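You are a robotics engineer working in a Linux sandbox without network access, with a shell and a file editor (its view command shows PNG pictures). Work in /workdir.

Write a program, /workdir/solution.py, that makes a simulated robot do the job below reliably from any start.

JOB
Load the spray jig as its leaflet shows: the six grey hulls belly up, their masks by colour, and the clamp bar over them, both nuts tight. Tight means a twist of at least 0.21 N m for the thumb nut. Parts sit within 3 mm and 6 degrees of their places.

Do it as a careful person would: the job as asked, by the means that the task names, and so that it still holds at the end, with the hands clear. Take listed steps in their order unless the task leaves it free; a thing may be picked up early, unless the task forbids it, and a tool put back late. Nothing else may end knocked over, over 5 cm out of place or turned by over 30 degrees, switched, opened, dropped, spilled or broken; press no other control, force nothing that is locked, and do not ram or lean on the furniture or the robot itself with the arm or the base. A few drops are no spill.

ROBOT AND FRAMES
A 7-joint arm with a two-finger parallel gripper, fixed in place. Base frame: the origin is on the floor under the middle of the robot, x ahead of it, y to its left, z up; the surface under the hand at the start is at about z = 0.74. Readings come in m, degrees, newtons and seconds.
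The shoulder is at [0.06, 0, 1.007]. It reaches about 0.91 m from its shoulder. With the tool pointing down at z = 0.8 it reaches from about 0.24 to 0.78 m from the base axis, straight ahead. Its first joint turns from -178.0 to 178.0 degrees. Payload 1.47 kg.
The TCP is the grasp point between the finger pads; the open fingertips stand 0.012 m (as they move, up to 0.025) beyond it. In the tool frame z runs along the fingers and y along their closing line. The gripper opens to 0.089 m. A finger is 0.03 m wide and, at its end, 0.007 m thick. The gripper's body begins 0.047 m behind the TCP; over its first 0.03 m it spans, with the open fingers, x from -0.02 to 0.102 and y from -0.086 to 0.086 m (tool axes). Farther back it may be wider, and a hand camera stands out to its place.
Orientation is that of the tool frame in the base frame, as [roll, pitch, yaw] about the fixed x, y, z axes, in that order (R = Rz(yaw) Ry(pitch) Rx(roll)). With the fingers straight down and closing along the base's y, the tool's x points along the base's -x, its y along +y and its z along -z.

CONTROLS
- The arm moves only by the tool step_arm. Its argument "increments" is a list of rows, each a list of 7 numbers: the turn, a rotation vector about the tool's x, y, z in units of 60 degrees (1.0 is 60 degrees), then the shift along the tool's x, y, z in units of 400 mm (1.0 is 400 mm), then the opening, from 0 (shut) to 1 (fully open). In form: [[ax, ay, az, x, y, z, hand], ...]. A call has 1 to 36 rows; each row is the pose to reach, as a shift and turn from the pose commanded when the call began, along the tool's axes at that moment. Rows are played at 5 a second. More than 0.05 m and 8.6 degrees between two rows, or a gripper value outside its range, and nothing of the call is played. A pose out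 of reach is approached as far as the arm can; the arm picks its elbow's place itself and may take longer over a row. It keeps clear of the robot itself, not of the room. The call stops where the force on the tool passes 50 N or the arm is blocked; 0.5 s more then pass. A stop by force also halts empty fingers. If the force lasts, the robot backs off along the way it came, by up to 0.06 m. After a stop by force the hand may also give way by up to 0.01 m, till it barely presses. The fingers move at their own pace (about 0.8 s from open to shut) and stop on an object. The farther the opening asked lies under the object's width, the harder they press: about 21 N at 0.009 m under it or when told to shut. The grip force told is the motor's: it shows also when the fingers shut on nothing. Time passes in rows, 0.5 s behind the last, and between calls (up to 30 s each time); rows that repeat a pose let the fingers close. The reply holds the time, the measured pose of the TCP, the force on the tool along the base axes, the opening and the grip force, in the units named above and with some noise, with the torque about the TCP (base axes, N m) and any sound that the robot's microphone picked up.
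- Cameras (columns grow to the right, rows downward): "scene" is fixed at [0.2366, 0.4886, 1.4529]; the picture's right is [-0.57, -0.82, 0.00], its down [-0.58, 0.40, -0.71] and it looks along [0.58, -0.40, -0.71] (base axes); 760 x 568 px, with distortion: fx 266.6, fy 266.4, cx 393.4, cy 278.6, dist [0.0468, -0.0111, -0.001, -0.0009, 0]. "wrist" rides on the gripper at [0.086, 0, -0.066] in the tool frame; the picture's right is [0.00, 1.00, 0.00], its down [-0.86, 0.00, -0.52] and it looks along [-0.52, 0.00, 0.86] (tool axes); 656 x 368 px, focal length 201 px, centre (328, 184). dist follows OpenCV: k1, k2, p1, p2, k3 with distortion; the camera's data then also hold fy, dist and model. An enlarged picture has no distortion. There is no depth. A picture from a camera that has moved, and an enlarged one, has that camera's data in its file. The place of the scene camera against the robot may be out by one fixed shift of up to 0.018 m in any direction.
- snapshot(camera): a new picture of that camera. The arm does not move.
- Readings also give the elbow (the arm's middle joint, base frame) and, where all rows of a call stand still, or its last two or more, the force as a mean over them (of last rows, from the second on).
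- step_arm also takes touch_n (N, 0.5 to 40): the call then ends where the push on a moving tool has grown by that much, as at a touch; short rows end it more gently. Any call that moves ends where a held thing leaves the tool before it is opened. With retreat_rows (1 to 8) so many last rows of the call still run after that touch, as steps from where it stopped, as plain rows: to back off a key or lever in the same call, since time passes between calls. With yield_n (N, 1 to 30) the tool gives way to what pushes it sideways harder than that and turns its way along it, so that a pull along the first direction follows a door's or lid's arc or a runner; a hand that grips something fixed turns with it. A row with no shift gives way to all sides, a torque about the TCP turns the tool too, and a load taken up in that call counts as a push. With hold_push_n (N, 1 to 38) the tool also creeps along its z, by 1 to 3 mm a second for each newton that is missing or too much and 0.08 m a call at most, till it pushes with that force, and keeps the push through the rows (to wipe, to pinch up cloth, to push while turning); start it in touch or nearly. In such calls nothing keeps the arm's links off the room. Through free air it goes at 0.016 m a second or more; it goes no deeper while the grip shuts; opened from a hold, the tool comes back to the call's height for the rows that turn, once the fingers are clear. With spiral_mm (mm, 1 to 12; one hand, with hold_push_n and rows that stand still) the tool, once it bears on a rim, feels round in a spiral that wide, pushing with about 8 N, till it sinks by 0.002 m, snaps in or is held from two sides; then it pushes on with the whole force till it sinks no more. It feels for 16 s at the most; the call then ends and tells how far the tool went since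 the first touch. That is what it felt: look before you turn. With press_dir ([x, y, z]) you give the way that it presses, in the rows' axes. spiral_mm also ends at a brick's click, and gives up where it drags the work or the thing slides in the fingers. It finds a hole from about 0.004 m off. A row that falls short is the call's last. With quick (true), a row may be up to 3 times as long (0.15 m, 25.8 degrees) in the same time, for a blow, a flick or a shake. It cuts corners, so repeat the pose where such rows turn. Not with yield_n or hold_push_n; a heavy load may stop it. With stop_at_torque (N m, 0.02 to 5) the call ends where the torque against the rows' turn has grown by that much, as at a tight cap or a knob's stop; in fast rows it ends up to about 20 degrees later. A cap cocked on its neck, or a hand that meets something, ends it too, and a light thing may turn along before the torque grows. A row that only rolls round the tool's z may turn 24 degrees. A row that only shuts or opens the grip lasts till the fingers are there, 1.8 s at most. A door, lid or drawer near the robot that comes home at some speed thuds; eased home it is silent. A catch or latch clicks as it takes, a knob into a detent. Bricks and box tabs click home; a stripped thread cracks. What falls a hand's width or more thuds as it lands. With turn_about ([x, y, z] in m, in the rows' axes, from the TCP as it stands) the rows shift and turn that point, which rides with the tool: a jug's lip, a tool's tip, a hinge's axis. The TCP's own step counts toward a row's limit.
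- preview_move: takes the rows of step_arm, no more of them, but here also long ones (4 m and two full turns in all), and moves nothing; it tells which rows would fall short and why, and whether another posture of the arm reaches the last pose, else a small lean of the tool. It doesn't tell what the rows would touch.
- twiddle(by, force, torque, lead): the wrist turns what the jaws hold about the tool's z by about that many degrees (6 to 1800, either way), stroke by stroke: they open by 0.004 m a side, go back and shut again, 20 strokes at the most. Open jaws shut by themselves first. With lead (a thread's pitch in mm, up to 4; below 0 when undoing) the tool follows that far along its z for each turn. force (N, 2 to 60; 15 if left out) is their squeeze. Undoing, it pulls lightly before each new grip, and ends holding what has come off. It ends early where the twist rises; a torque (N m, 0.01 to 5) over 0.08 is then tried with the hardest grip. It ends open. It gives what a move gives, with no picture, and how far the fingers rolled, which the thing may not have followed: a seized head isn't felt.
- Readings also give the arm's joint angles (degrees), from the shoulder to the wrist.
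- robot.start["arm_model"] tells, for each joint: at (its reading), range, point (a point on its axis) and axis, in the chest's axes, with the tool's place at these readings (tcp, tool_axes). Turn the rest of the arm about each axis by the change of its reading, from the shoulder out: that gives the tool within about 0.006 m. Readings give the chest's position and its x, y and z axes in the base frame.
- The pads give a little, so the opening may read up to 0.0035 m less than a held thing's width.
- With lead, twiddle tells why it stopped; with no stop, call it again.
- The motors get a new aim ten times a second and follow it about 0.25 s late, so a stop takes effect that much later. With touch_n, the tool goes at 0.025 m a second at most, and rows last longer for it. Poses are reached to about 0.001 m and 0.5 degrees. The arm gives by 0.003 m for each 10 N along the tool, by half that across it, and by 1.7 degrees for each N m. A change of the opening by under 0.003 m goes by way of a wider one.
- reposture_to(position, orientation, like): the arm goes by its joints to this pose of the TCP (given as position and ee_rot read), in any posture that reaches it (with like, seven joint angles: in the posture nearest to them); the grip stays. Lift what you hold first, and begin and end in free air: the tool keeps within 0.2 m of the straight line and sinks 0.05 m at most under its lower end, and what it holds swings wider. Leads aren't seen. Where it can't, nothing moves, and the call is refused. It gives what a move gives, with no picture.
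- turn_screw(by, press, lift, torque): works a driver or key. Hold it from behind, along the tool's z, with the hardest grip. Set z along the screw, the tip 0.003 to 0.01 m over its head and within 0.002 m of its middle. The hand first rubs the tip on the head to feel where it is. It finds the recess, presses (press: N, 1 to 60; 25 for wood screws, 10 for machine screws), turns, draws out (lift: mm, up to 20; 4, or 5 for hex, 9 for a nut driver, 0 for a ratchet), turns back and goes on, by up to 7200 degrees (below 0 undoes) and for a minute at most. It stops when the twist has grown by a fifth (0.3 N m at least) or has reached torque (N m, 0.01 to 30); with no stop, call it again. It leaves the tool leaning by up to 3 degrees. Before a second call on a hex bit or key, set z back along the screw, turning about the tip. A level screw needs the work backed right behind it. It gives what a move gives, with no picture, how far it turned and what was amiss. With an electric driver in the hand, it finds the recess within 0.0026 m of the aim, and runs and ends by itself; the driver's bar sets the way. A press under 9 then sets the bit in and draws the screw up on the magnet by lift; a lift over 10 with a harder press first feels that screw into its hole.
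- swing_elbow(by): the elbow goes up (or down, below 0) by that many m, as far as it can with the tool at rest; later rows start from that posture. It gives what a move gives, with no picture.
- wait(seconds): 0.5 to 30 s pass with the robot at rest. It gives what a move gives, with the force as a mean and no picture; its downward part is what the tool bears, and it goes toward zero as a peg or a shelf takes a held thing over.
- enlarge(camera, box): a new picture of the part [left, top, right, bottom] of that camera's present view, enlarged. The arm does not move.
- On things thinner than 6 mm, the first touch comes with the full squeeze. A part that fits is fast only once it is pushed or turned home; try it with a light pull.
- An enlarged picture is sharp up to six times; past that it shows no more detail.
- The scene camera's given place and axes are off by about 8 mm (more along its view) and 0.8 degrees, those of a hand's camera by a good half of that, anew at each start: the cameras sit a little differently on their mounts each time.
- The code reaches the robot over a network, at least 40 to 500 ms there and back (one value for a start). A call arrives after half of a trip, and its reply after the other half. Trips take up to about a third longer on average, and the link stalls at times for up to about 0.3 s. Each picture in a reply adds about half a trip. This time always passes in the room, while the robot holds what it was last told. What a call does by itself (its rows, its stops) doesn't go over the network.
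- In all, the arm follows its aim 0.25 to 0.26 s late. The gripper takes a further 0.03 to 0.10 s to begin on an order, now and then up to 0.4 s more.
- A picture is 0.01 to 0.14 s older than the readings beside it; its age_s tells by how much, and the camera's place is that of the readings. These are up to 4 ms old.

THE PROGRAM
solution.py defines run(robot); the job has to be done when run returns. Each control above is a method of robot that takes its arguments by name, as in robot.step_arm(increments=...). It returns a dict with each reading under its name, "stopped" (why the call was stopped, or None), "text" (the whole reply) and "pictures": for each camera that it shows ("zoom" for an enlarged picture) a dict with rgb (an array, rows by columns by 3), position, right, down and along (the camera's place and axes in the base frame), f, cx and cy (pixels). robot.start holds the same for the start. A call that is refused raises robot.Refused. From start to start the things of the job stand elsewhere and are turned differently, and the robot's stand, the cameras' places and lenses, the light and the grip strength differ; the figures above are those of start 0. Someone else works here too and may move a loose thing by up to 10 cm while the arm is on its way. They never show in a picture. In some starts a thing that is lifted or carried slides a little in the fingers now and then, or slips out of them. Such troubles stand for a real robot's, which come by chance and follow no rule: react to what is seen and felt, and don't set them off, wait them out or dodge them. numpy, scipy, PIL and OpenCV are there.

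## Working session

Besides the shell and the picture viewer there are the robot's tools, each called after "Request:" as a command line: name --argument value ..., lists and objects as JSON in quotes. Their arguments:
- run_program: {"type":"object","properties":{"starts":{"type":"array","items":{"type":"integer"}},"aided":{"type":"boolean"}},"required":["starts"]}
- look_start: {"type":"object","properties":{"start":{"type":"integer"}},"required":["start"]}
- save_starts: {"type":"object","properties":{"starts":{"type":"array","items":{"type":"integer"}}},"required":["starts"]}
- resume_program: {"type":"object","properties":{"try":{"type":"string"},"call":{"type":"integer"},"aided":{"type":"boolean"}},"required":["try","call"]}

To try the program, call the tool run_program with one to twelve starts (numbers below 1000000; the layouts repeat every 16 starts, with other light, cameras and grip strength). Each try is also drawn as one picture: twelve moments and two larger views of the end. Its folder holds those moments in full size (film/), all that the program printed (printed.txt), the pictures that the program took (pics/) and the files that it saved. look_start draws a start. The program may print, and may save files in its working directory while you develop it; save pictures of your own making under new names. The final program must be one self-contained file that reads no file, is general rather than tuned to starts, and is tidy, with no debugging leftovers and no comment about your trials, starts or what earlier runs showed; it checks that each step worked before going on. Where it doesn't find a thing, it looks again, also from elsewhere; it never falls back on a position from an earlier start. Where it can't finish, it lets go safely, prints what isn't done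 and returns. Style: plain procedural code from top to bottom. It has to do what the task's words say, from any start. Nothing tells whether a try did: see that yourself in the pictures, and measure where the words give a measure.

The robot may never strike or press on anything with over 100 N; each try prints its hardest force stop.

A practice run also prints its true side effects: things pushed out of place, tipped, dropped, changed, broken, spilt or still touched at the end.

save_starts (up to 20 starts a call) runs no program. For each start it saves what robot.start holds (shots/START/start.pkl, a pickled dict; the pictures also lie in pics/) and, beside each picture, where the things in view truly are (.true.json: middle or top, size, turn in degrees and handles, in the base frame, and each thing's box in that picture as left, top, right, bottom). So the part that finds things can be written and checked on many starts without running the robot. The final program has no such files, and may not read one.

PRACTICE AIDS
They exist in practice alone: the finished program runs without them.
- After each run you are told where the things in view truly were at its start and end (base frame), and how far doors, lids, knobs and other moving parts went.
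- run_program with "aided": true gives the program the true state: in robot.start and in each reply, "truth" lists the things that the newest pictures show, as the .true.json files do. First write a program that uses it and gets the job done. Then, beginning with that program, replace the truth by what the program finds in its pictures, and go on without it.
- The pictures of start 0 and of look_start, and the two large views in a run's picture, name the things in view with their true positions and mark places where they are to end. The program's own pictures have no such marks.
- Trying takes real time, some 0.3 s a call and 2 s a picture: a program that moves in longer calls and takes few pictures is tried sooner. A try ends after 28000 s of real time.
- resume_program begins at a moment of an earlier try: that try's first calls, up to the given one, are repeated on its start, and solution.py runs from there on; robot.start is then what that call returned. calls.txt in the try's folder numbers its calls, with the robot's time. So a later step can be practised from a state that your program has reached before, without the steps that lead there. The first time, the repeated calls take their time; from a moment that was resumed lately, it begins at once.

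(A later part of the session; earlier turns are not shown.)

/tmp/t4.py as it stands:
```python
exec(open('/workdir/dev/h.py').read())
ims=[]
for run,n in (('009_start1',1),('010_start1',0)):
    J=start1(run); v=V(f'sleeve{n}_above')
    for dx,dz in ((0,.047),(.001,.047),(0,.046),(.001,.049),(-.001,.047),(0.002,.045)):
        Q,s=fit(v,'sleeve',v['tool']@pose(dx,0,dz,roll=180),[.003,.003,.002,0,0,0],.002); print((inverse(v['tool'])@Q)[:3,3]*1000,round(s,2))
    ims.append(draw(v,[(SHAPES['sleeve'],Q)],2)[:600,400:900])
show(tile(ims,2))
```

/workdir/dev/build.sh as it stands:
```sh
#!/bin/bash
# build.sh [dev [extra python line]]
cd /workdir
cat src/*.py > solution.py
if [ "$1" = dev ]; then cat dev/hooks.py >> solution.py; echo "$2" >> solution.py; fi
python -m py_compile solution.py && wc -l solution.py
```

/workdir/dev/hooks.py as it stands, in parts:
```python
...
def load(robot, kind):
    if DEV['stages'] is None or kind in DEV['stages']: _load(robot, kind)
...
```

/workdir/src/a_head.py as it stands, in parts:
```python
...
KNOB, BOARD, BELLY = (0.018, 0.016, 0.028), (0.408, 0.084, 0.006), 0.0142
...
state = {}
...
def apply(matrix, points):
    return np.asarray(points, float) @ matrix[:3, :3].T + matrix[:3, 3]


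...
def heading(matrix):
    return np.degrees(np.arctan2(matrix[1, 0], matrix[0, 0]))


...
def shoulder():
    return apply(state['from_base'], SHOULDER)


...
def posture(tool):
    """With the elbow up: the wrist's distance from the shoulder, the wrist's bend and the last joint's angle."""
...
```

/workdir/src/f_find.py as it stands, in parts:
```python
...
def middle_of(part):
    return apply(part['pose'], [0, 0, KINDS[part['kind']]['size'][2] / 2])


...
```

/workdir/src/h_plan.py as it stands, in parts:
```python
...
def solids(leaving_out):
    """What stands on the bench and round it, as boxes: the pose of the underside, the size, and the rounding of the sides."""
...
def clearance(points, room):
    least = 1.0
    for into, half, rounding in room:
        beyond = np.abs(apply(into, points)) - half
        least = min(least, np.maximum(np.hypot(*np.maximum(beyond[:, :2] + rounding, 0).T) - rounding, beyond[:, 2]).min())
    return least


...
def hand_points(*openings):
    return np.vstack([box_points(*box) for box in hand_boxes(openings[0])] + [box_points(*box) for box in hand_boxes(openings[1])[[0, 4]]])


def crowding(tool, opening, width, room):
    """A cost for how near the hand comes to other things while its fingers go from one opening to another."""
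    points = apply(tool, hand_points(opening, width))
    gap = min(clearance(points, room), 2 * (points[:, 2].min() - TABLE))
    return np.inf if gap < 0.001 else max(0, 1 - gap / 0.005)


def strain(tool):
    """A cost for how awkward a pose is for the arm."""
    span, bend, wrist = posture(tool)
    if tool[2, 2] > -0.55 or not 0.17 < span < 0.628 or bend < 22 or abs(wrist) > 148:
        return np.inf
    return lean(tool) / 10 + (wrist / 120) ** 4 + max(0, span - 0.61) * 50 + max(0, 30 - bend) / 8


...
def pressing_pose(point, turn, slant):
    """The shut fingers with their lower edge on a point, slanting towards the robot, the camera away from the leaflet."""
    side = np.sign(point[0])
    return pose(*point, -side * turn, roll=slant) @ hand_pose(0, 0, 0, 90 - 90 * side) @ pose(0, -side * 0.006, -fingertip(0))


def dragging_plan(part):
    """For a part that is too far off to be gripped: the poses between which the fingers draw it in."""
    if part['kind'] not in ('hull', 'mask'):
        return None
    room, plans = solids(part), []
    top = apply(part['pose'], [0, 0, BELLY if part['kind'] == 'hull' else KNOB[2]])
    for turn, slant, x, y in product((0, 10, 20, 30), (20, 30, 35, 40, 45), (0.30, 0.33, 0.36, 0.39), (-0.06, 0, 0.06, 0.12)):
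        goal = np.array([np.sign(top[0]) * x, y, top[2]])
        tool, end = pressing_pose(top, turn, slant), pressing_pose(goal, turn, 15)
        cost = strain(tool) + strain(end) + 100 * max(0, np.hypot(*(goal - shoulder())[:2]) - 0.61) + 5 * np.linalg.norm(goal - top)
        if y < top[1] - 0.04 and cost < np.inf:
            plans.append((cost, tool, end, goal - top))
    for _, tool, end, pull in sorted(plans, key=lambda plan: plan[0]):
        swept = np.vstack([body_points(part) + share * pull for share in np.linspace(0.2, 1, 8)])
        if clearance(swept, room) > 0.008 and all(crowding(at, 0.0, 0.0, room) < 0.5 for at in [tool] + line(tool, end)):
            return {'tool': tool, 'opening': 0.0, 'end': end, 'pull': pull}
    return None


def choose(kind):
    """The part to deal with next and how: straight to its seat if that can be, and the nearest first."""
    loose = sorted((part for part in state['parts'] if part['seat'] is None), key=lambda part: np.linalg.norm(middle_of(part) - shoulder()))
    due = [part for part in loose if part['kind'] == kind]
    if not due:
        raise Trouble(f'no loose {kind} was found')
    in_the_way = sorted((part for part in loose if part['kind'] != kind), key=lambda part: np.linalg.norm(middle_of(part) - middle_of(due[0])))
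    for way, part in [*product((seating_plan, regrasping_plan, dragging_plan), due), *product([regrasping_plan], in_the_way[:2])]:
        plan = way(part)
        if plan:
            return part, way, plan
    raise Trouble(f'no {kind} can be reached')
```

```bash
cd /workdir && cat dev/t4.py dev/h.py dev/t5.py
```

```text
exec(open('/workdir/dev/h.py').read())
out=pickle.load(open('/workdir/dev/surveys.pkl','rb'))
masks=['green','brown','black','brown','green','black']
for r,(kept,b,fb) in out.items():
    if len(sys.argv)>1 and r[-3:] not in sys.argv[1:]: continue
    state.update(from_base=fb,jig=np.eye(4),board=b,parts=[],held=None)
    state['seats']=[{'kind': kind, 'colour': masks[number] if kind == 'mask' else KINDS[kind]['colours'][0],'pose': pose(place, 0, step['seat'], step['yaw'])} for kind, step in STEPS.items() for number, place in enumerate(step['places'])]
    for p in kept:
        if p['kind']=='fallen sleeve':
            if p['pose'][1,3]>-.1: continue
            p.update(kind='sleeve',pose=p['pose']@FALLEN)
        elif is_round(p['kind']) and p['kind']!='washer': p['pose'][2,3]=.746 if abs(p['pose'][0,3])<.21 and p['pose'][1,3]>b[1,3]-.05 else .74
        elif p['kind']=='washer': p['pose'][2,3]=.753
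        state['parts'].append(p)
    row=[]; t0=time.time(); worst=0
    try:
      for kind in STEPS:
        for _ in range(14):
            if not free_seats(kind): break
            t1=time.time(); part,way,plan=choose(kind); worst=max(worst,time.time()-t1); T=plan['tool']; tag=part['kind'][0]
            if way is dragging_plan: part['pose']=pose(*plan['pull'])@part['pose']; row.append('%sDRAG%d(%d)'%(tag,lean(T),np.linalg.norm(plan['pull'])*1000)); continue
            grip=inverse(T)@plan['pose']
            c,g=best_goal(seat_poses(part) if way is seating_plan else free_spots(part),grip,plan['width'],solids(part))
            part['pose']=g; U=g@inverse(grip)
            if way is seating_plan: part['seat']=min(free_seats(kind),key=lambda s:np.linalg.norm((s['pose']-g)[:3,3]))
            row.append('%s%s%s%s:%d>%d'%(tag,'' if way is seating_plan else 'ASIDE','~%d'%lean(T) if lean(T)>2 else '','!' if plan['opening']-plan['width']<.01 else '',posture(T)[2],posture(U)[2]))
    except Trouble as e: row.append(str(e))
    print(r[-3:],'%.0fs/%.1f'%(time.time()-t0,worst),*row,flush=True)
# offline harness
import pickle,glob,sys,os,time
for f in sorted(glob.glob('/workdir/src/*.py')): exec(compile(open(f).read(),f,'exec'))
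np.set_printoptions(precision=2,suppress=True,linewidth=200)
def reset(run,jig=None):
    state.clear(); state.update(from_base=np.eye(4),mount=CAMERA_MOUNT,offsets=[],white=np.float32([180,180,180]),focal=201.3,opening=FULL_OPENING)
    for f in sorted(glob.glob(f'/workdir/runs/{run}/*.pkl'))[:40]:
        d=pickle.load(open(f,'rb'))
        if 'reading' in d: note(d['reading']); develop(d)
        if d.get('jig'): jig=d['jig']
        elif d.get('truth'): jig=([t for t in d['truth'] if t['name']=='spray jig'] or [jig])[0]
    state['run']=run
    return pose(*jig['centre'][:2],0,jig['yaw']) if isinstance(jig,dict) else jig
def V(name):
    d=pickle.load(open(f'/workdir/runs/{state["run"]}/{name}.pkl','rb')); note(d['reading']); v=develop(d); state['offsets'].pop(); v['truth']=d.get('truth'); return v
def show(im,name='/workdir/v.png'):
    if im.dtype!=np.uint8: im=np.clip(im*190,0,255).astype(np.uint8)
    cv2.imwrite(name,np.ascontiguousarray(im[...,::-1]))
def tile(ims,cols):
    h=max(i.shape[0] for i in ims); w=max(i.shape[1] for i in ims); out=[]
    for i in ims:
        if i.dtype!=np.uint8: i=np.clip(i*190,0,255).astype(np.uint8)
        o=np.zeros((h,w,3),np.uint8); o[:i.shape[0],:i.shape[1]]=i; out.append(o)
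    while len(out)%cols: out.append(np.zeros_like(out[0]))
    return np.vstack([np.hstack(out[i:i+cols]) for i in range(0,len(out),cols)])
def draw(view,items,scale=1,text=None):
    im=np.clip(view['image']*190,0,255).astype(np.uint8); im=cv2.resize(im,None,fx=scale,fy=scale,interpolation=cv2.INTER_CUBIC)
    for shape,P in items:
        at=inverse(camera_of(view))@P; pts=apply(at,shape[:,0])
        k=showing(shape,inverse(at)[:3,3]); s=in_sight(view,pts)
        for p,ss in zip(project(view,pts[k]),s[k]):
            q=(p+.5)*scale-.5
            if np.abs(q).max()<5000: cv2.circle(im,tuple(np.round(q*16).astype(int)),10,(255,0,255) if ss else (0,120,255),-1,cv2.LINE_AA,4)
    if text: cv2.putText(im,text,(3,12),0,.45,(255,255,0),1)
    return im
RUNS=[f'011_start{s}' for s in (100,101,102,103,106,107,108,109,110,111)]
def calibrated(r):
    J=reset(r); state['from_base']=inverse(J); state['jig']=np.eye(4)
    balance(V('scan15'))
    S=[]
    for n,side in zip('012345',(-1,1,-1,-1,1,1)): S+=sight_label(V('c'+n),side)
    sup=fit_labels(S,1)
    return J,S,sup
def start1(run='009_start1'):
    J=reset(run,pose(0.473,0.01,0,-90)); state['from_base']=inverse(J); state['jig']=np.eye(4)
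    m=CAMERA_MOUNT.copy(); m[:3,:3]=Rotation.from_rotvec([0.2368,0.2165,-0.5523],degrees=True).as_matrix()@m[:3,:3]; m[:3,3]+=np.array([1.86,0.008,-1.119])/1000
    state['mount']=m; return J
NAMES={'primed hull':'hull','spray mask':'mask','spacer sleeve':'sleeve','clamp bar':'bar','thick washer':'washer','thumb nut':'nut'}
def truths(J,views):
    out={}
    for v in views:
        for t in v['truth'] or []:
            if t['name'] in NAMES: out[(NAMES[t['name']],*t['centre'][:2])]=(NAMES[t['name']],inverse(J)@pose(*t['centre'][:2],t['foot_top_z'][0],t['yaw']),t['tilt'])
    return list(out.values())

def residuals(view,shape,P,reach=6):
    """per point signed offsets in mm (outward positive for anticlockwise rims)"""
    at=inverse(camera_of(view))@P
    k=showing(shape,inverse(at)[:3,3])&in_sight(view,apply(at,shape[:,0]))
    o,w,_=edges_near(view,shape,lambda v:at,np.zeros(1),reach)
    i=np.argmax(w*np.exp(-.5*(o/reach*1.5)**2),1); r=np.arange(len(i))
    return np.nonzero(k)[0],o[r,i]*apply(at,shape[k,0])[:,2]/view['focal']*1000,w[r,i]
exec(open('/workdir/dev/h.py').read())
out=pickle.load(open('/workdir/dev/surveys.pkl','rb'))
kept,b,fb=out['011_start103']
state.update(from_base=fb,jig=np.eye(4),board=b,held=None); print(shoulder())
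for kind in ('hull','mask'):
    part=max([p for p in kept if p['kind']==kind],key=lambda p:p['pose'][1,3]); state['parts']=[part]
    top=apply(part['pose'],[0,0,BELLY if kind=='hull' else .028]); side=np.sign(top[0])
    for turn,slant in product((0,10,20,30),(30,35,40,45)):
        tool = pose(*top, -side * turn, roll=slant) @ hand_pose(0, 0, 0, 90 - 90 * side)
        tool = tool @ pose(0, np.sign(tool[2, 1]) * 0.006, -fingertip(0))
        print(kind,turn,slant,*[np.round(posture(pose(*d)@tool),3) for d in ((0,0,0),(0,-.1,0),(0,-.15,0),(0,-.2,0))])
```

```bash
cd /workdir && cat > dev/t6.py <<'EOF'
exec(open('/workdir/dev/h.py').read())
out=pickle.load(open('/workdir/dev/surveys.pkl','rb'))
kept,b,fb=out['011_start109']
state.update(from_base=fb,jig=np.eye(4),board=b,held=None); print(shoulder())
part=max([p for p in kept if p['kind']=='hull'],key=lambda p:p['pose'][1,3]); state['parts']=[part]
print(part['pose'][:3,3],heading(part['pose']))
top=apply(part['pose'],[0,0,BELLY]); room=solids(part)
for turn,slant in product((0,10,20,30),(10,20,30,35,40,45)):
    tool=pressing_pose(top,turn,slant)
    pts=apply(tool,hand_points(0.,0.))
    gaps=[clearance(pts,[r]) for r in room]
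    print(turn,slant,np.round(posture(tool),3),round(strain(tool),2),crowding(tool,0.,0.,room),np.argmin(gaps),round(min(gaps),4))
EOF
python dev/t6.py
```

```text
[-0.04 -0.36  1.01]
[-0.39  0.21  0.74] 161.76274835279028
0 10 [  0.56  42.17 -52.13] 1.04 inf 4 0.0
0 20 [  0.53  28.7  -38.37] 2.17 inf 4 0.0
0 30 [  0.51  20.81 -13.04] inf inf 4 0.0
0 35 [ 0.51 19.95  3.76] inf inf 4 0.0
0 40 [ 0.51 20.91 19.43] inf inf 4 0.0
0 45 [ 0.5  23.45 31.61] 5.32 inf 4 0.0
10 10 [  0.56  40.56 -63.99] 1.08 inf 4 0.0
10 20 [  0.52  24.67 -52.67] 2.7 inf 4 0.0
10 30 [  0.5   13.96 -21.89] inf 0.7253047299908157 4 0.0014
10 35 [ 0.52 13.56 13.47] inf 0.4801766759709549 4 0.0026
10 40 [ 0.52 13.71 36.4 ] inf 0.2430169775240345 4 0.0038
10 45 [ 0.51 15.15 42.64] inf 0.01563056315618727 4 0.0049
20 10 [  0.56  39.53 -76.19] 1.16 inf 4 0.0
20 20 [  0.52  21.84 -69.32] inf 0 4 0.0051
20 30 [  0.51   9.54 -24.07] inf 0 4 0.0101
20 35 [ 0.56 15.55 45.41] inf 0 4 0.0125
20 40 [ 0.55 11.92 70.73] inf 0 4 0.0148
20 45 [ 0.54  8.39 74.66] inf 0 4 0.0171
30 10 [  0.56  39.12 -88.59] 1.3 0 4 0.0069
30 20 [  0.51  20.66 -87.85] inf 0 4 0.0143
30 30 [  0.49   5.64 -52.34] inf 0 4 0.0216
30 35 [ 0.58 20.01 83.77] inf 0 4 0.0251
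30 40 [ 0.56 10.4  88.62] inf 0 4 0.0286
30 45 [ 0.54  2.17 99.81] inf 0 4 0.0318
```

```bash
cd /workdir && python - <<'EOF'
import re
p='src/h_plan.py'; s=open(p).read()
s=s.replace("(20, 30, 35, 40, 45), (0.30","(10, 20, 30, 35, 40, 45), (0.30")
s=s.replace("pressing_pose(goal, turn, 15)","pressing_pose(goal, turn, min(slant, 15))")
s=s.replace("""    in_the_way = sorted((part for part in loose if part['kind'] != kind), key=lambda part: np.linalg.norm(middle_of(part) - middle_of(due[0])))
    for way, part in [*product((seating_plan, regrasping_plan, dragging_plan), due), *product([regrasping_plan], in_the_way[:2])]:
""","""    in_the_way = [part for part in loose if part['kind'] != kind and np.linalg.norm(middle_of(part) - middle_of(due[0])) < 0.12]
    for way, part in [*product((seating_plan, regrasping_plan, dragging_plan), due), *product([regrasping_plan], in_the_way)]:
""")
open(p,'w').write(s)
EOF
for s in "100 101 102" "103 106 107" "108 109" "110 111"; do python dev/t4.py $s & done; wait
```

```text
110 14s/2.9 h:129>0 h:117>-7 h:110>-15 h:104>-21 h~10:118>-38 hDRAG9(150) h:102>7 m:28>0 m:49>-7 m:50>7 m:50>-28 m~15:-43>99 m~40:-71>128 s:-5>-1 s:6>-2 b:75>78 w:-12>57 w:-21>-76 n:-5>-1 n:-4>-2
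100 15s/3.5 h~4:146>-2 h:127>3 h:121>-9 h:115>10 hDRAG20(192) h:128>-16 hDRAG40(268) h:146>17 m:54>-3 m:50>3 m:59>-9 m:60>-16 m~20:-52>-107 m~35:-49>-120 s:-2>-6 s:-5>7 b:-89>-89 w:-3>-67 w:4>68 n:2>-6 n:-3>7
103 17s/2.9 h:-82>-1 h:-65>5 h:122>-8 h:107>-15 hASIDE~25:93>0 h:0>11 hDRAG30(215) h~5:146>-19 m:39>5 m:50>-1 m:51>11 m:59>-21 m~20:-48>109 mDRAG45(271) m:42>-15 s:26>2 s:-6>3 b:83>84 w:-3>63 w:-11>-72 n:1>2 n:-2>3
108 23s/4.0 h:35>2 h:21>-5 h:118>9 h:132>17 hASIDE~4:-67>-97 h:89>-12 hDRAG30(210) h:133>23 m:48>2 m:51>9 m:60>-5 m:62>-12 m:68>17 m~20:147>-46 s:0>-1 s:0>-3 b:-81>-83 w:4>-61 w:13>71 n:38>-1 nASIDE~9:-3>0 n:0>-3
111 17s/3.2 h:122>-16 h:126>-24 h:119>-7 h:121>0 h~5:-55>143 hDRAG9(86) h:112>9 m:30>0 m:35>-7 m:43>9 m:44>-31 m:52>-16 m~20:117>43 s:5>1 s:-3>-6 b:72>77 w:-19>53 w:-29>-73 n:-6>1 n:0>-6
101 16s/2.4 h:138>2 h:138>-5 h:130>9 h:100>17 hASIDE~10:-61>-103 h:90>-12 hDRAG30(206) h:125>23 m:49>2 m:47>9 m:60>-5 m:62>-12 m:61>17 m~15:144>-50 s:15>-1 s:-14>-3 b:-77>-83 w:8>-61 w:17>71 n:-1>-1 n:5>-3
106 19s/2.5 h:-30>2 h:122>-5 h:111>9 h:125>17 hASIDE~10:-63>103 h:-90>-12 hDRAG30(212) h:113>23 m:48>2 m:56>9 m:60>-5 m:63>-12 m:69>17 m~25:142>-44 s:0>-1 s:0>-3 b:-78>-83 w:7>-61 w:16>71 n:-4>-1 nASIDE~9:-4>10 n:0>-3
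109 29s/2.9 h~5:-5>145 h:143>-20 h:125>-11 h:119>8 hASIDE:-57>90 h:-90>-1 hDRAG9(91) hASIDE:144>-90 h:90>18 m:26>8 m:21>-1 m:54>-28 m:30>18 m:52>-11 m!:53>-20 s:-7>-4 s:-1>-4 b:79>83 w~20:-1>37 w~10:-11>-51 nASIDE~9:2>-10 n:0>-4 nASIDE~9:9>0 n:0>-4
102 24s/3.6 h:-5>-9 h:130>-18 h:126>7 h:129>-1 hASIDE:-81>-90 h:89>16 hDRAG9(98) h:119>-25 m:28>7 m:45>-1 m:48>16 m:51>-25 m:53>-9 m~5:55>-21 s~10:-2>-1 s:-5>-7 b:82>84 w:-3>58 w:-14>-67 nASIDE~9:1>-10 n:0>-1 nASIDE~9:9>0 n:0>-7
107 23s/2.8 h:-3>-27 h:133>-18 h:126>-9 h:123>-34 hASIDE:-62>-90 h:89>0 hDRAG9(109) h:122>10 m:16>0 m:31>-9 m:41>10 m:56>71 m:-38>55 m~10:143>48 s~39:29>-144 s:-4>3 b:65>76 w~10:-16>40 w:-35>-71 nASIDE~19:-4>0 n:0>3 nASIDE~9:-9>-10 n:0>5
```

```bash
cd /workdir && dev/build.sh dev
```

```text
1279 solution.py
```

Request:
run_program --starts '[100,107,104,110]'

```text
start 100: the program ran to its end; ended at 1142 s after 697 calls; force stops 0; side effects: none; picture: runs/012_start100/film.png
truly, at the start (base frame, m): spray jig middle [0.433, 0.377, 0.775], turned -45.0 degrees; primed hull middle [0.07, 0.529, 0.749], turned -62.0 degrees; primed hull middle [0.139, 0.573, 0.749], turned -46.0 degrees; primed hull middle [0.191, 0.608, 0.749], turned -44.0 degrees; primed hull middle [0.232, 0.658, 0.749], turned -40.0 degrees; primed hull middle [0.259, 0.737, 0.749], turned -46.0 degrees; primed hull middle [0.317, 0.787, 0.749], turned -64.0 degrees; spray mask middle [0.668, 0.131, 0.754], turned -47.0 degrees; spray mask middle [0.531, 0.047, 0.754], turned -49.0 degrees; spray mask middle [0.612, 0.085, 0.754], turned -42.0 degrees; spray mask middle [0.791, 0.221, 0.754], turned -35.0 degrees; spray mask middle [0.826, 0.292, 0.754], turned -45.0 degrees; spray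 mask middle [0.722, 0.17, 0.754], turned -47.0 degrees; clamp bar middle [0.356, 0.299, 0.758], turned -45.0 degrees; spacer sleeve middle [0.284, 0.592, 0.758], turned 35.0 degrees; thick washer middle [0.3, 0.279, 0.755], turned 135.0 degrees
truly, at the end (base frame, m): spray jig middle [0.433, 0.376, 0.775], turned -45.0 degrees; primed hull middle [0.456, 0.354, 0.761], turned 45.0 degrees; primed hull middle [0.411, 0.399, 0.761], turned 45.0 degrees; primed hull middle [0.502, 0.309, 0.761], turned 45.0 degrees; primed hull middle [0.363, 0.443, 0.761], turned 45.0 degrees; primed hull middle [0.547, 0.263, 0.761], turned 45.0 degrees; primed hull middle [0.321, 0.49, 0.761], turned 45.0 degrees; spray mask middle [0.32, 0.49, 0.775], turned 45.0 degrees; spray mask middle [0.366, 0.444, 0.775], turned 45.0 degrees; spray mask middle [0.546, 0.264, 0.775], turned 45.0 degrees; spray mask middle [0.456, 0.354, 0.775], turned -135.0 degrees; spray mask middle [0.501, 0.309, 0.775], turned -135.0 degrees; spray mask middle [0.411, 0.399, 0.775], turned 45.0 degrees; clamp bar middle [0.434, 0.377, 0.793], turned -45.0 degrees; spacer sleeve middle [0.283, 0.526, 0.77], turned 35.0 degrees; spacer sleeve middle [0.583, 0.226, 0.77], turned -107.0 degrees
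Setback: a nut would not get tight.
Setback: a nut would not get tight.
The jig is loaded and both nuts are tight.

start 107: the program ran to its end; ended at 1088 s after 533 calls; force stops 0; side effects: none; picture: runs/012_start107/film.png
truly, at the start (base frame, m): spray jig middle [0.423, -0.09, 0.775], turned -90.0 degrees; primed hull middle [0.252, 0.272, 0.749], turned 58.0 degrees; primed hull middle [0.332, 0.259, 0.749], turned -90.0 degrees; primed hull middle [0.402, 0.289, 0.749], turned -87.0 degrees; primed hull middle [0.468, 0.257, 0.749], turned -92.0 degrees; primed hull middle [0.56, 0.229, 0.749], turned -93.0 degrees; primed hull middle [0.64, 0.217, 0.749], turned -94.0 degrees; spray mask middle [0.417, -0.413, 0.754], turned -90.0 degrees; spray mask middle [0.271, -0.461, 0.754], turned -82.0 degrees; spray mask middle [0.345, -0.43, 0.754], turned -88.0 degrees; spray mask middle [0.528, -0.358, 0.754], turned 176.0 degrees; spray mask middle [0.625, -0.47, 0.754], turned -98.0 degrees; spray mask middle [0.546, -0.469, 0.754], turned 84.0 degrees; clamp bar middle [0.319, -0.117, 0.758], turned -90.0 degrees; spacer sleeve middle [0.428, 0.178, 0.758], turned 149.0 degrees; thick washer middle [0.265, -0.092, 0.755], turned 90.0 degrees
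truly, at the end (base frame, m): spray jig middle [0.423, -0.09, 0.775], turned -90.0 degrees; primed hull middle [0.423, -0.186, 0.761], turned 0.0 degrees; primed hull middle [0.423, -0.122, 0.761], turned 0.0 degrees; primed hull middle [0.424, -0.249, 0.761], turned 0.0 degrees; primed hull middle [0.423, -0.057, 0.761], turned 0.0 degrees; primed hull middle [0.423, 0.007, 0.761], turned 0.0 degrees; primed hull middle [0.422, 0.07, 0.761], turned 0.0 degrees; spray mask middle [0.422, 0.071, 0.775], turned 0.0 degrees; spray mask middle [0.423, -0.121, 0.775], turned 0.0 degrees; spray mask middle [0.424, -0.25, 0.775], turned 0.0 degrees; spray mask middle [0.422, 0.007, 0.775], turned 0.0 degrees; spray mask middle [0.424, -0.186, 0.775], turned -180.0 degrees; spray mask middle [0.423, -0.058, 0.775], turned 0.0 degrees; clamp bar middle [0.423, -0.09, 0.793], turned -90.0 degrees; spacer sleeve middle [0.422, 0.122, 0.77], turned 61.0 degrees; thick washer middle [0.265, -0.092, 0.755], turned 90.0 degrees
Setback: a move was cut short: stopped in row 21: the held thing left the tool; the commanded pose is now the measured one.
Setback: a hull is not where it was.
Setback: a move was cut short: stopped in row 9: the held thing left the tool; the commanded pose is now the measured one.
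Setback: a move was cut short: stopped in row 9: the held thing left the tool; the commanded pose is now the measured one.
Setback: no sleeve can be reached.
Setback: no sleeve can be reached.
Setback: the bar is not where it was.
Setback: no loose bar was found.
Setback: no loose bar was found.
Setback: no loose bar was found.
Setback: no loose bar was found.
Setback: no loose bar was found.
Setback: no loose bar was found.
Setback: no loose bar was found.
Setback: no loose bar was found.
Not done, because the bar step could not be finished. Not in place: 1 x bar, 2 x washer, 2 x nut.

start 104: the program ran to its end; ended at 600 s after 288 calls; force stops 0; side effects: none; picture: runs/012_start104/film.png
truly, at the start (base frame, m): spray jig middle [0.423, -0.14, 0.775], turned -90.0 degrees; primed hull middle [0.266, 0.229, 0.749], turned -101.0 degrees; primed hull middle [0.343, 0.16, 0.749], turned -76.0 degrees; primed hull middle [0.418, 0.196, 0.749], turned -89.0 degrees; primed hull middle [0.489, 0.198, 0.749], turned -83.0 degrees; primed hull middle [0.555, 0.212, 0.749], turned -92.0 degrees; primed hull middle [0.622, 0.179, 0.749], turned -94.0 degrees; spray mask middle [0.415, -0.48, 0.754], turned -92.0 degrees; spray mask middle [0.263, -0.499, 0.754], turned -83.0 degrees; spray mask middle [0.342, -0.483, 0.754], turned -82.0 degrees; spray mask middle [0.56, -0.438, 0.754], turned -93.0 degrees; spray mask middle [0.639, -0.502, 0.754], turned -88.0 degrees; spray mask middle [0.489, -0.471, 0.754], turned -93.0 degrees; clamp bar middle [0.313, -0.14, 0.758], turned -90.0 degrees; spacer sleeve middle [0.265, 0.107, 0.758], turned -96.0 degrees; thick washer middle [0.259, -0.115, 0.755], turned 90.0 degrees
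truly, at the end (base frame, m): spray jig middle [0.423, -0.14, 0.775], turned -90.0 degrees; primed hull middle [0.424, -0.3, 0.761], turned 0.0 degrees; primed hull middle [0.422, -0.236, 0.761], turned 0.0 degrees; primed hull middle [0.412, 0.244, 0.749], turned 79.0 degrees; primed hull middle [0.489, 0.198, 0.749], turned -83.0 degrees; primed hull middle [0.555, 0.212, 0.749], turned -92.0 degrees; primed hull middle [0.622, 0.179, 0.749], turned -94.0 degrees; spray mask middle [0.263, -0.499, 0.754], turned -83.0 degrees; spray mask middle [0.342, -0.483, 0.754], turned -82.0 degrees; clamp bar middle [0.313, -0.14, 0.758], turned -90.0 degrees; spacer sleeve middle [0.265, 0.107, 0.758], turned -96.0 degrees; thick washer middle [0.259, -0.115, 0.755], turned 90.0 degrees; thick washer middle [0.259, -0.165, 0.755], turned 90.0 degrees; thumb nut middle [0.251, -0.027, 0.752], turned 170.0 degrees; thumb nut middle [0.239, -0.245, 0.751], turned -95.0 degrees; parts board middle [0.285, -0.14, 0.747], turned -90.0 degrees
Setback: a move was cut short: the arm fell short.
Setback: a move was cut short: the arm fell short.
Setback: a move was cut short: the arm fell short.
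Setback: a move was cut short: the arm fell short.
Setback: a move was cut short: the arm fell short.
Setback: a move was cut short: the arm fell short.
Setback: a move was cut short: the arm fell short.
Setback: a move was cut short: the arm fell short.
Setback: a move was cut short: the arm fell short.
Not done, because the hull step could not be finished. Not in place: 5 x hull, 6 x mask, 2 x sleeve, 1 x bar, 2 x washer, 2 x nut.

start 110: the program ran to its end; ended at 855 s after 484 calls; force stops 0; side effects: none; picture: runs/012_start110/film.png
truly, at the start (base frame, m): spray jig middle [0.469, 0.271, 0.775], turned -45.0 degrees; primed hull middle [0.131, 0.409, 0.749], turned -49.0 degrees; primed hull middle [0.19, 0.445, 0.749], turned -44.0 degrees; primed hull middle [0.24, 0.496, 0.749], turned -40.0 degrees; primed hull middle [0.29, 0.54, 0.749], turned -37.0 degrees; primed hull middle [0.338, 0.585, 0.749], turned -45.0 degrees; primed hull middle [0.378, 0.66, 0.749], turned -31.0 degrees; spray mask middle [0.703, 0.023, 0.754], turned -48.0 degrees; spray mask middle [0.608, -0.106, 0.754], turned -39.0 degrees; spray mask middle [0.635, -0.017, 0.754], turned -52.0 degrees; spray mask middle [0.803, 0.124, 0.754], turned -46.0 degrees; spray mask middle [0.853, 0.176, 0.754], turned 136.0 degrees; spray mask middle [0.74, 0.086, 0.754], turned -44.0 degrees; clamp bar middle [0.391, 0.193, 0.758], turned -45.0 degrees; spacer sleeve middle [0.108, 0.341, 0.758], turned -52.0 degrees; thick washer middle [0.335, 0.173, 0.755], turned 135.0 degrees
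truly, at the end (base frame, m): spray jig middle [0.469, 0.271, 0.775], turned -45.0 degrees; primed hull middle [0.401, 0.339, 0.761], turned 45.0 degrees; primed hull middle [0.446, 0.293, 0.761], turned 45.0 degrees; primed hull middle [0.491, 0.248, 0.761], turned 45.0 degrees; primed hull middle [0.537, 0.203, 0.761], turned 45.0 degrees; primed hull middle [0.355, 0.384, 0.761], turned 45.0 degrees; primed hull middle [0.582, 0.157, 0.761], turned 45.0 degrees; spray mask middle [0.537, 0.203, 0.775], turned 45.0 degrees; spray mask middle [0.401, 0.339, 0.775], turned 45.0 degrees; spray mask middle [0.446, 0.294, 0.775], turned 45.0 degrees; spray mask middle [0.491, 0.249, 0.775], turned -135.0 degrees; spray mask middle [0.356, 0.384, 0.775], turned 45.0 degrees; spray mask middle [0.582, 0.158, 0.775], turned 45.0 degrees; clamp bar middle [0.469, 0.27, 0.793], turned -45.0 degrees; spacer sleeve middle [0.619, 0.12, 0.77], turned -112.0 degrees; thick washer middle [0.348, 0.163, 0.752], turned 130.0 degrees
Setback: a move was cut short: stopped in row 1: the held thing left the tool; the commanded pose is now the measured one.
Setback: the mask does not sit as it should in the fingers.
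Setback: the fingers did not close on the washer as planned.
Setback: no loose washer was found.
Setback: no loose washer was found.
Setback: no loose washer was found.
Setback: no loose washer was found.
Setback: no loose washer was found.
Setback: no loose washer was found.
Setback: no loose washer was found.
Setback: no loose washer was found.
Not done, because the washer step could not be finished. Not in place: 1 x washer, 2 x nut.
```

```bash
cd /workdir && grep -n -v '^  c\|^  photo' runs/012_start100/log.txt | cut -c1-200 | head -190
```

```text
1:> find_jig t0
7:< find_jig shoulder [   0.6 -536.5 1007. ]
8:> measure_jig t6
25:< measure_jig True jig [-5.3 -6.   0. ] y0.4 l0.0 mount [-0.3 -2.2  1.8  0.3 -0.5 -0.5]
26:> read_leaflet t38
30:< read_leaflet ['green', 'brown', 'black', 'brown', 'green', 'black']
31:> survey t45
41:< survey board [  -4.1 -143.5  740. ] y0.4 l0.0 
42:      bar blue s0.76 [  -4.5 -115.8  753.8] y0.4 l0.0 
43:      mask black s0.91 [344.4  54.1 740. ] y178.9 l0.0 
44:      mask brown s0.86 [ 297.6 -168.9  740. ] y176.2 l0.0 
45:      mask green s0.85 [334.7 -11.7 740. ] y178.4 l0.0 
46:      mask green s0.83 [331.2 213.7 740. ] y0.7 l0.0 
47:      mask black s0.82 [327.7 -84.3 740. ] y3.1 l0.0 
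48:      mask brown s0.80 [356.2 139.1 740. ] y10.9 l0.0 
49:      hull grey s0.80 [-351.8  -77.8  740.1] y-0.1 l0.0 
50:      hull grey s0.79 [-369.1 -157.4  740.1] y-16.5 l0.0 
51:      hull grey s0.75 [-384.2  122.2  740.1] y-0.8 l0.0 
52:      hull grey s0.75 [-379.3  198.8  740.1] y-18.5 l0.0 
53:      hull grey s0.74 [-340.3  -16.5  740. ] y1.4 l0.0 
54:      hull grey s0.68 [-347.    47.6  740.1] y5.2 l0.0 
55:      nut brass s0.66 [-176.1 -187.1  743.8] y-0.0 l0.0 
56:      nut brass s0.56 [  75.3 -195.2  739.8] y0.0 l0.0 
57:      sleeve cream s0.77 [-263.1   39.2  738.3] y-0.0 l0.0 
58:      sleeve cream s0.64 [ -83.5 -176.8  741.3] y-0.0 l0.0 
59:      washer grey s0.85 [  21.1 -171.4  749.6] y-0.0 l0.0 
60:      washer grey s0.82 [ -29.6 -171.7  749.9] y-0.0 l0.0 
61:> load t66
62:> choose t66
63:< choose seating_plan hull grey [-369.1 -157.4  740.1] y-16.5 l0.0 tool [-368.7 -157.5  770.3] y-16.5 l5.0 hy-17 open 54
66:  search v013 hull s0.78 [-368.8 -158.2  740.1] y-16.7 l0.2 moved [ 0.5 -0.7 -0.  -0.1 -0.2 -0.1]
67:> pick_up t78
72:> put_in_place t84
73:> lower t84
76:  search v014 hull s0.73 [ 27.   -6.8 767.6] y90.0 l0.5 moved [-0.9  0.1 -0.4  0.1  0.3 -0.3]
79:< lower goal [ 26.7  -5.8 752. ] y90.4 l0.0 GAP -0.4
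83:  search v015 hull s0.74 [ 26.5  -5.5 752.2] y90.5 l0.1 moved [ 0.3  0.1  0.6 -0.1  0.   0. ]
84:< put_in_place seated 1
85:> choose t96
86:< choose seating_plan hull grey [-351.8  -77.8  740.1] y-0.1 l0.0 tool [-351.8  -77.8  769.1] y-0.1 l0.0 hy-0 open 54
89:  search v016 hull s0.78 [-351.7  -78.   740.2] y-0.3 l0.2 moved [ 0.1 -0.2  0.2  0.2 -0.1 -0.1]
90:> pick_up t100
95:> put_in_place t107
96:> lower t107
99:  search v017 hull s0.73 [-38.8  -5.8 767.4] y90.0 l0.0 moved [-0.1  0.  -0.5  0.   0.1 -0.2]
106:< lower goal [-37.3  -6.2 752. ] y90.4 l0.0 GAP -0.2
110:  search v018 hull s0.74 [-37.4  -5.7 752.5] y90.5 l1.0 moved [ 0.9 -0.2  0.7  0.1  1.2 -0. ]
111:< put_in_place seated 2
112:> choose t120
113:< choose seating_plan hull grey [-340.3  -16.5  740. ] y1.4 l0.0 tool [-340.3  -16.5  769. ] y1.4 l0.0 hy1 open 54
116:  search v019 hull s0.74 [-339.3  -16.1  740. ] y1.3 l0.7 moved [ 1.   0.4 -0.1 -0.   0.7 -0. ]
117:> pick_up t125
122:> put_in_place t131
123:> lower t131
126:  search v020 hull s0.72 [ 89.5  -6.4 768.2] y90.5 l0.6 moved [-1.1  0.1 -0.4  0.1 -0.7 -0. ]
129:< lower goal [ 90.6  -5.4 752. ] y90.4 l0.0 GAP -0.2
133:  search v021 hull s0.74 [ 90.7  -3.4 752.4] y90.5 l1.1 moved [ 0.9 -0.2  0.6 -0.2  1.  -0. ]
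134:< put_in_place seated 3
135:> choose t142
136:< choose seating_plan hull grey [-347.    47.6  740.1] y5.2 l0.0 tool [-347.    47.6  769.1] y5.2 l0.0 hy5 open 54
139:  search v022 hull s0.77 [-346.8   48.   740.1] y5.3 l0.1 moved [ 0.3  0.3  0.1  0.  -0.1  0. ]
140:> pick_up t148
145:> put_in_place t154
146:> lower t154
149:  search v023 hull s0.73 [-102.3   -8.2  767.8] y90.1 l0.4 moved [-0.3  0.1 -0.5  0.1  0.2 -0.3]
156:< lower goal [-101.3   -6.7  752. ] y90.4 l0.0 GAP 3.5
158:      chest position: [-0.0001, -0.0002, 1.0069]; chest axes: [[1.0, 0.0, 0.0001], [0.0, 1.0, 0.0003], [-0.0001, -0.0003, 1.0]]
162:  search v024 hull s0.77 [-101.9   -9.1  752. ] y90.3 l0.1 moved [-0.4  0.4  0.6 -0.2  0.3  1. ]
163:< put_in_place seated 4
164:> choose t186
165:< choose dragging_plan hull grey [-384.2  122.2  740.1] y-0.8 l0.0 tool [-383.3  119.6  779.4] y-160.0 l20.0 hy200 open 0
168:  search v025 hull s0.78 [-385.4  121.6  740.7] y-0.7 l0.6 moved [-1.2 -0.6  0.6  0.2  0.5  0.2]
169:> drag t193
174:> choose t202
175:< choose seating_plan hull grey [-360.1  -60.   740.7] y-0.7 l0.6 tool [-360.   -60.1  769.9] y-0.7 l0.6 hy-1 open 54
178:  search v026 hull s0.72 [-358.8  -57.8  740.3] y-0.6 l0.9 moved [ 1.3  2.2 -0.5 -0.1  0.3  0.1]
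179:> pick_up t210
184:> put_in_place t216
185:> lower t216
188:  search v027 hull s0.73 [154.1  -5.8 767.9] y90.2 l1.1 moved [-1.   0.  -0.3 -0.1 -0.9 -0.1]
191:< lower goal [154.6  -4.9 752. ] y90.4 l0.0 GAP -0.1
195:  search v028 hull s0.74 [154.9  -3.8 752.1] y90.4 l0.1 moved [ 0.3  0.1  0.2 -0.3 -0.1 -0. ]
196:< put_in_place seated 5
197:> choose t227
198:< choose dragging_plan hull grey [-379.3  198.8  740.1] y-18.5 l0.0 tool [-379.3  187.6  777. ] y180.0 l40.0 hy180 open 0
201:  search v029 hull s0.72 [-381.2  198.4  740.9] y-17.8 l1.1 moved [-1.6 -1.   0.7 -0.1  1.1  0.7]
202:> drag t234
207:> choose t244
208:< choose seating_plan hull grey [-360.3  -59.9  740.9] y-17.8 l1.1 tool [-360.   -60.   770.2] y-17.8 l1.1 hy-18 open 54
211:  search v030 hull s0.72 [-362.1  -54.5  740.5] y-14.6 l1.0 moved [-3.4  4.6 -0.4 -0.3 -0.2  3.2]
212:> pick_up t251
217:> put_in_place t258
218:> lower t258
221:  search v031 hull s0.73 [-166.8   -8.1  768.3] y90.4 l1.0 moved [-0.5  0.1 -0.6  0.2 -0.9  0.2]
227:< lower goal [-165.3   -7.1  752. ] y90.4 l0.0 GAP -0.2
231:  search v032 hull s0.78 [-165.1   -6.   752.2] y90.7 l0.1 moved [ 0.3  0.   0.4 -0.1 -0.2 -0.1]
232:< put_in_place seated 6
233:> follow_jig t271
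238:< follow_jig jig [-5.2 -6.1] 0.41
239:> load t276
240:> choose t276
241:< choose seating_plan mask brown [ 297.6 -168.9  740. ] y176.2 l0.0 tool [ 297.6 -168.9  778.2] y-3.8 l0.0 hy-4 open 29
244:  search v035 mask s0.83 [ 297.6 -168.4  740.4] y176.3 l0.1 moved [ 0.  -0.4  0.4 -0.1  0.   0.1]
245:> pick_up t281
250:> put_in_place t288
251:> lower t288
254:  search v036 mask s0.83 [-100.7   -6.2  777.4] y-89.7 l0.0 moved [ 0.4 -0.1 -5.2 -0.2 -0.  -0. ]
261:< lower goal [-101.2   -6.8  761. ] y-89.6 l0.0 GAP 0.1
265:  search v037 mask s0.77 [-101.6   -6.7  761.2] y-89.6 l0.1 moved [-0.   0.1  0.1  0.1 -0.1 -0.1]
266:< put_in_place seated 7
267:> choose t302
268:< choose seating_plan mask black [327.7 -84.3 740. ] y3.1 l0.0 tool [327.7 -84.3 778.3] y3.1 l0.0 hy3 open 29
271:  search v038 mask s0.86 [327.4 -84.5 740.3] y3.2 l0.2 moved [-0.3 -0.2  0.3  0.2  0.   0.1]
272:> pick_up t306
277:> put_in_place t313
278:> lower t313
281:  search v039 mask s0.80 [155.3  -4.2 783.3] y90.4 l0.6 moved [ 0.1 -0.  -0.1  0.1  0.  -0. ]
284:< lower goal [154.8  -5.  761. ] y90.4 l0.0 GAP -0.0
288:  search v040 mask s0.74 [154.1  -4.6 761.1] y90.5 l0.4 moved [0.  0.2 0.1 0.2 0.3 0.1]
289:< put_in_place seated 8
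290:> choose t323
291:< choose seating_plan mask green [334.7 -11.7 740. ] y178.4 l0.0 tool [334.7 -11.7 778.3] y-1.6 l0.0 hy-2 open 29
294:  search v041 mask s0.83 [334.9 -11.6 740.7] y178.4 l0.2 moved [-0.2 -0.1  0.6 -0.2 -0.  -0.1]
295:> pick_up t328
300:> put_in_place t334
301:> lower t334
304:  search v042 mask s0.80 [-163.2   -9.1  783.5] y-89.6 l0.0 moved [ 0.6  0.  -0.3  0.2  0.1 -0. ]
307:< lower goal [-165.2   -7.3  761. ] y-89.6 l0.0 GAP 0.1
311:  search v043 mask s0.76 [-165.9   -7.   761.4] y-89.5 l0.1 moved [-0.3 -0.1  0.4 -0.1 -0.2  0.1]
312:< put_in_place seated 9
313:> choose t345
314:< choose seating_plan mask black [344.4  54.1 740. ] y178.9 l0.0 tool [344.4  54.1 778.2] y-1.1 l0.0 hy-1 open 29
317:  search v044 mask s0.86 [344.2  54.4 740.3] y178.9 l0.2 moved [ 0.2 -0.3  0.3 -0.1 -0.  -0. ]
318:> pick_up t351
323:> put_in_place t357
324:> lower t357
327:  search v045 mask s0.78 [-36.5  -6.  783.7] y-89.4 l0.0 moved [ 0.1 -0.   0.1  0.1 -0.   0. ]
334:< lower goal [-37.2  -6.4 761. ] y-89.6 l0.0 GAP -0.1
338:  search v046 mask s0.74 [-37.3  -6.3 761.1] y-89.5 l0.3 moved [ 0.1 -0.1  0.1 -0.2 -0.3 -0.1]
339:< put_in_place seated 10
340:> choose t372
341:< choose seating_plan mask brown [356.2 139.1 740. ] y10.9 l0.0 tool [356.7 136.8 781.9] y100.9 l20.0 hy101 open 31
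344:  search v047 mask s0.74 [356.3 139.  740.3] y10.9 l0.4 moved [ 0.1 -0.1  0.2 -0.4 -0.1 -0.1]
345:> pick_up t377
350:> put_in_place t384
351:> lower t384
354:  search v048 mask s0.72 [ 27.4  -6.1 783.8] y-89.9 l0.0 moved [-0.1  0.5  0.2 -0.2  0.2 -0.4]
359:< lower goal [ 26.8  -5.9 761. ] y-89.6 l0.0 GAP 0.4
363:  search v049 mask s0.77 [ 26.2  -5.3 761. ] y-89.5 l1.2 moved [-0.2 -0.1 -0.3 -1.4  0.1 -0.1]
364:< put_in_place seated 11
365:> choose t397
366:< choose seating_plan mask green [331.2 213.7 740. ] y0.7 l0.0 tool [331.3 207.7 782. ] y90.7 l40.0 hy91 open 31
369:  search v050 mask s0.72 [330.3 214.2 740.3] y0.6 l0.2 moved [-0.9  0.4  0.3 -0.2  0.  -0.1]
370:> pick_up t403
375:> put_in_place t409
376:> lower t409
379:  search v051 mask s0.88 [ 90.   -6.8 782.9] y-89.7 l0.7 moved [-0.  -0.3  0.  -0.4 -0.  -0.2]
383:< lower goal [ 90.8  -5.5 761. ] y-89.6 l0.0 GAP 0.1
387:  search v052 mask s0.74 [ 89.9  -5.  760.8] y-89.6 l0.3 moved [ 0.2 -0.3 -0.3 -0.2  0.   0.1]
388:< put_in_place seated 12
389:> follow_jig t423
394:< follow_jig jig [-5.2 -6.1] 0.41
395:> load t428
396:> choose t428
397:< choose seating_plan sleeve cream [ -83.5 -176.8  741.3] y-0.0 l0.0 tool [ -83.5 -176.8  786.5] y105.0 l0.0 hy105 open 29
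400:  search v055 sleeve s0.68 [ -81.9 -174.9  745.1] y0.0 l0.2 moved [ 1.5  1.8  3.8  0.2 -0.   0. ]
401:  search v055 sleeve s0.68 [ -82.  -174.8  745.4] y-0.0 l0.2 moved [-0.   0.1  0.2 -0.  -0.   0. ]
402:> pick_up t432
407:> put_in_place t438
408:> lower t438
411:  search v056 sleeve s0.63 [206.8  -6.1 821.2] y-14.6 l0.0 moved [ 0.1 -0.2  0.2  0.1 -0.2 -0. ]
418:< lower goal [206.8  -4.6 752. ] y-14.6 l0.0 GAP 56.5
420:      chest position: [-0.0, -0.0, 1.0069]; chest axes: [[1.0, 0.0, 0.0], [0.0, 1.0, 0.0], [0.0, 0.0, 1.0]]; stopped in row 2: it sank and bears again, or is held from two sides; the commanded pos
424:  search v057 sleeve s0.57 [206.5  -5.2 751.5] y-14.7 l0.1 moved [-0.2 -0.3 -0.2 -0.7  0.   0. ]
425:  search v057 sleeve s0.56 [206.5  -5.3 751.5] y-14.7 l0.1 moved [ 0.  -0.  -0.1  0.  -0.  -0. ]
426:< put_in_place seated 13
427:> choose t458
428:< choose seating_plan sleeve cream [-263.1   39.2  738.3] y-0.0 l0.0 tool [-263.1   39.2  783.5] y120.0 l0.0 hy120 open 29
431:  search v058 sleeve s0.68 [-263.3   38.8  739.2] y0.0 l0.3 moved [-0.2 -0.3  1.   0.3  0.1 -0. ]
432:  search v058 sleeve s0.68 [-263.3   38.9  739.4] y0.0 l0.2 moved [-0.   0.1  0.1 -0.  -0.   0. ]
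433:> pick_up t463
438:> put_in_place t470
439:> lower t470
442:  search v059 sleeve s0.64 [-217.3   -7.3  821.6] y0.2 l0.2 moved [-0.   0.1  0.1  0.  -0.1  0. ]
446:< lower goal [-217.2   -7.6  752. ] y0.4 l0.0 GAP 43.2
448:      chest position: [-0.0, -0.0, 1.0069]; chest axes: [[1.0, 0.0, 0.0], [0.0, 1.0, 0.0], [0.0, 0.0, 1.0]]; stopped in row 2: it sank and bears again, or is held from two sides; the commanded pos
452:  search v060 sleeve s0.58 [-217.    -8.3  750.9] y0.1 l0.1 moved [ 0.2 -0.2 -0.5 -1.  -0.5 -0. ]
453:  search v060 sleeve s0.58 [-217.    -8.3  750.9] y0.1 l0.1 moved [ 0. -0. -0.  0.  0.  0.]
454:< put_in_place seated 14
455:> follow_jig t488
```

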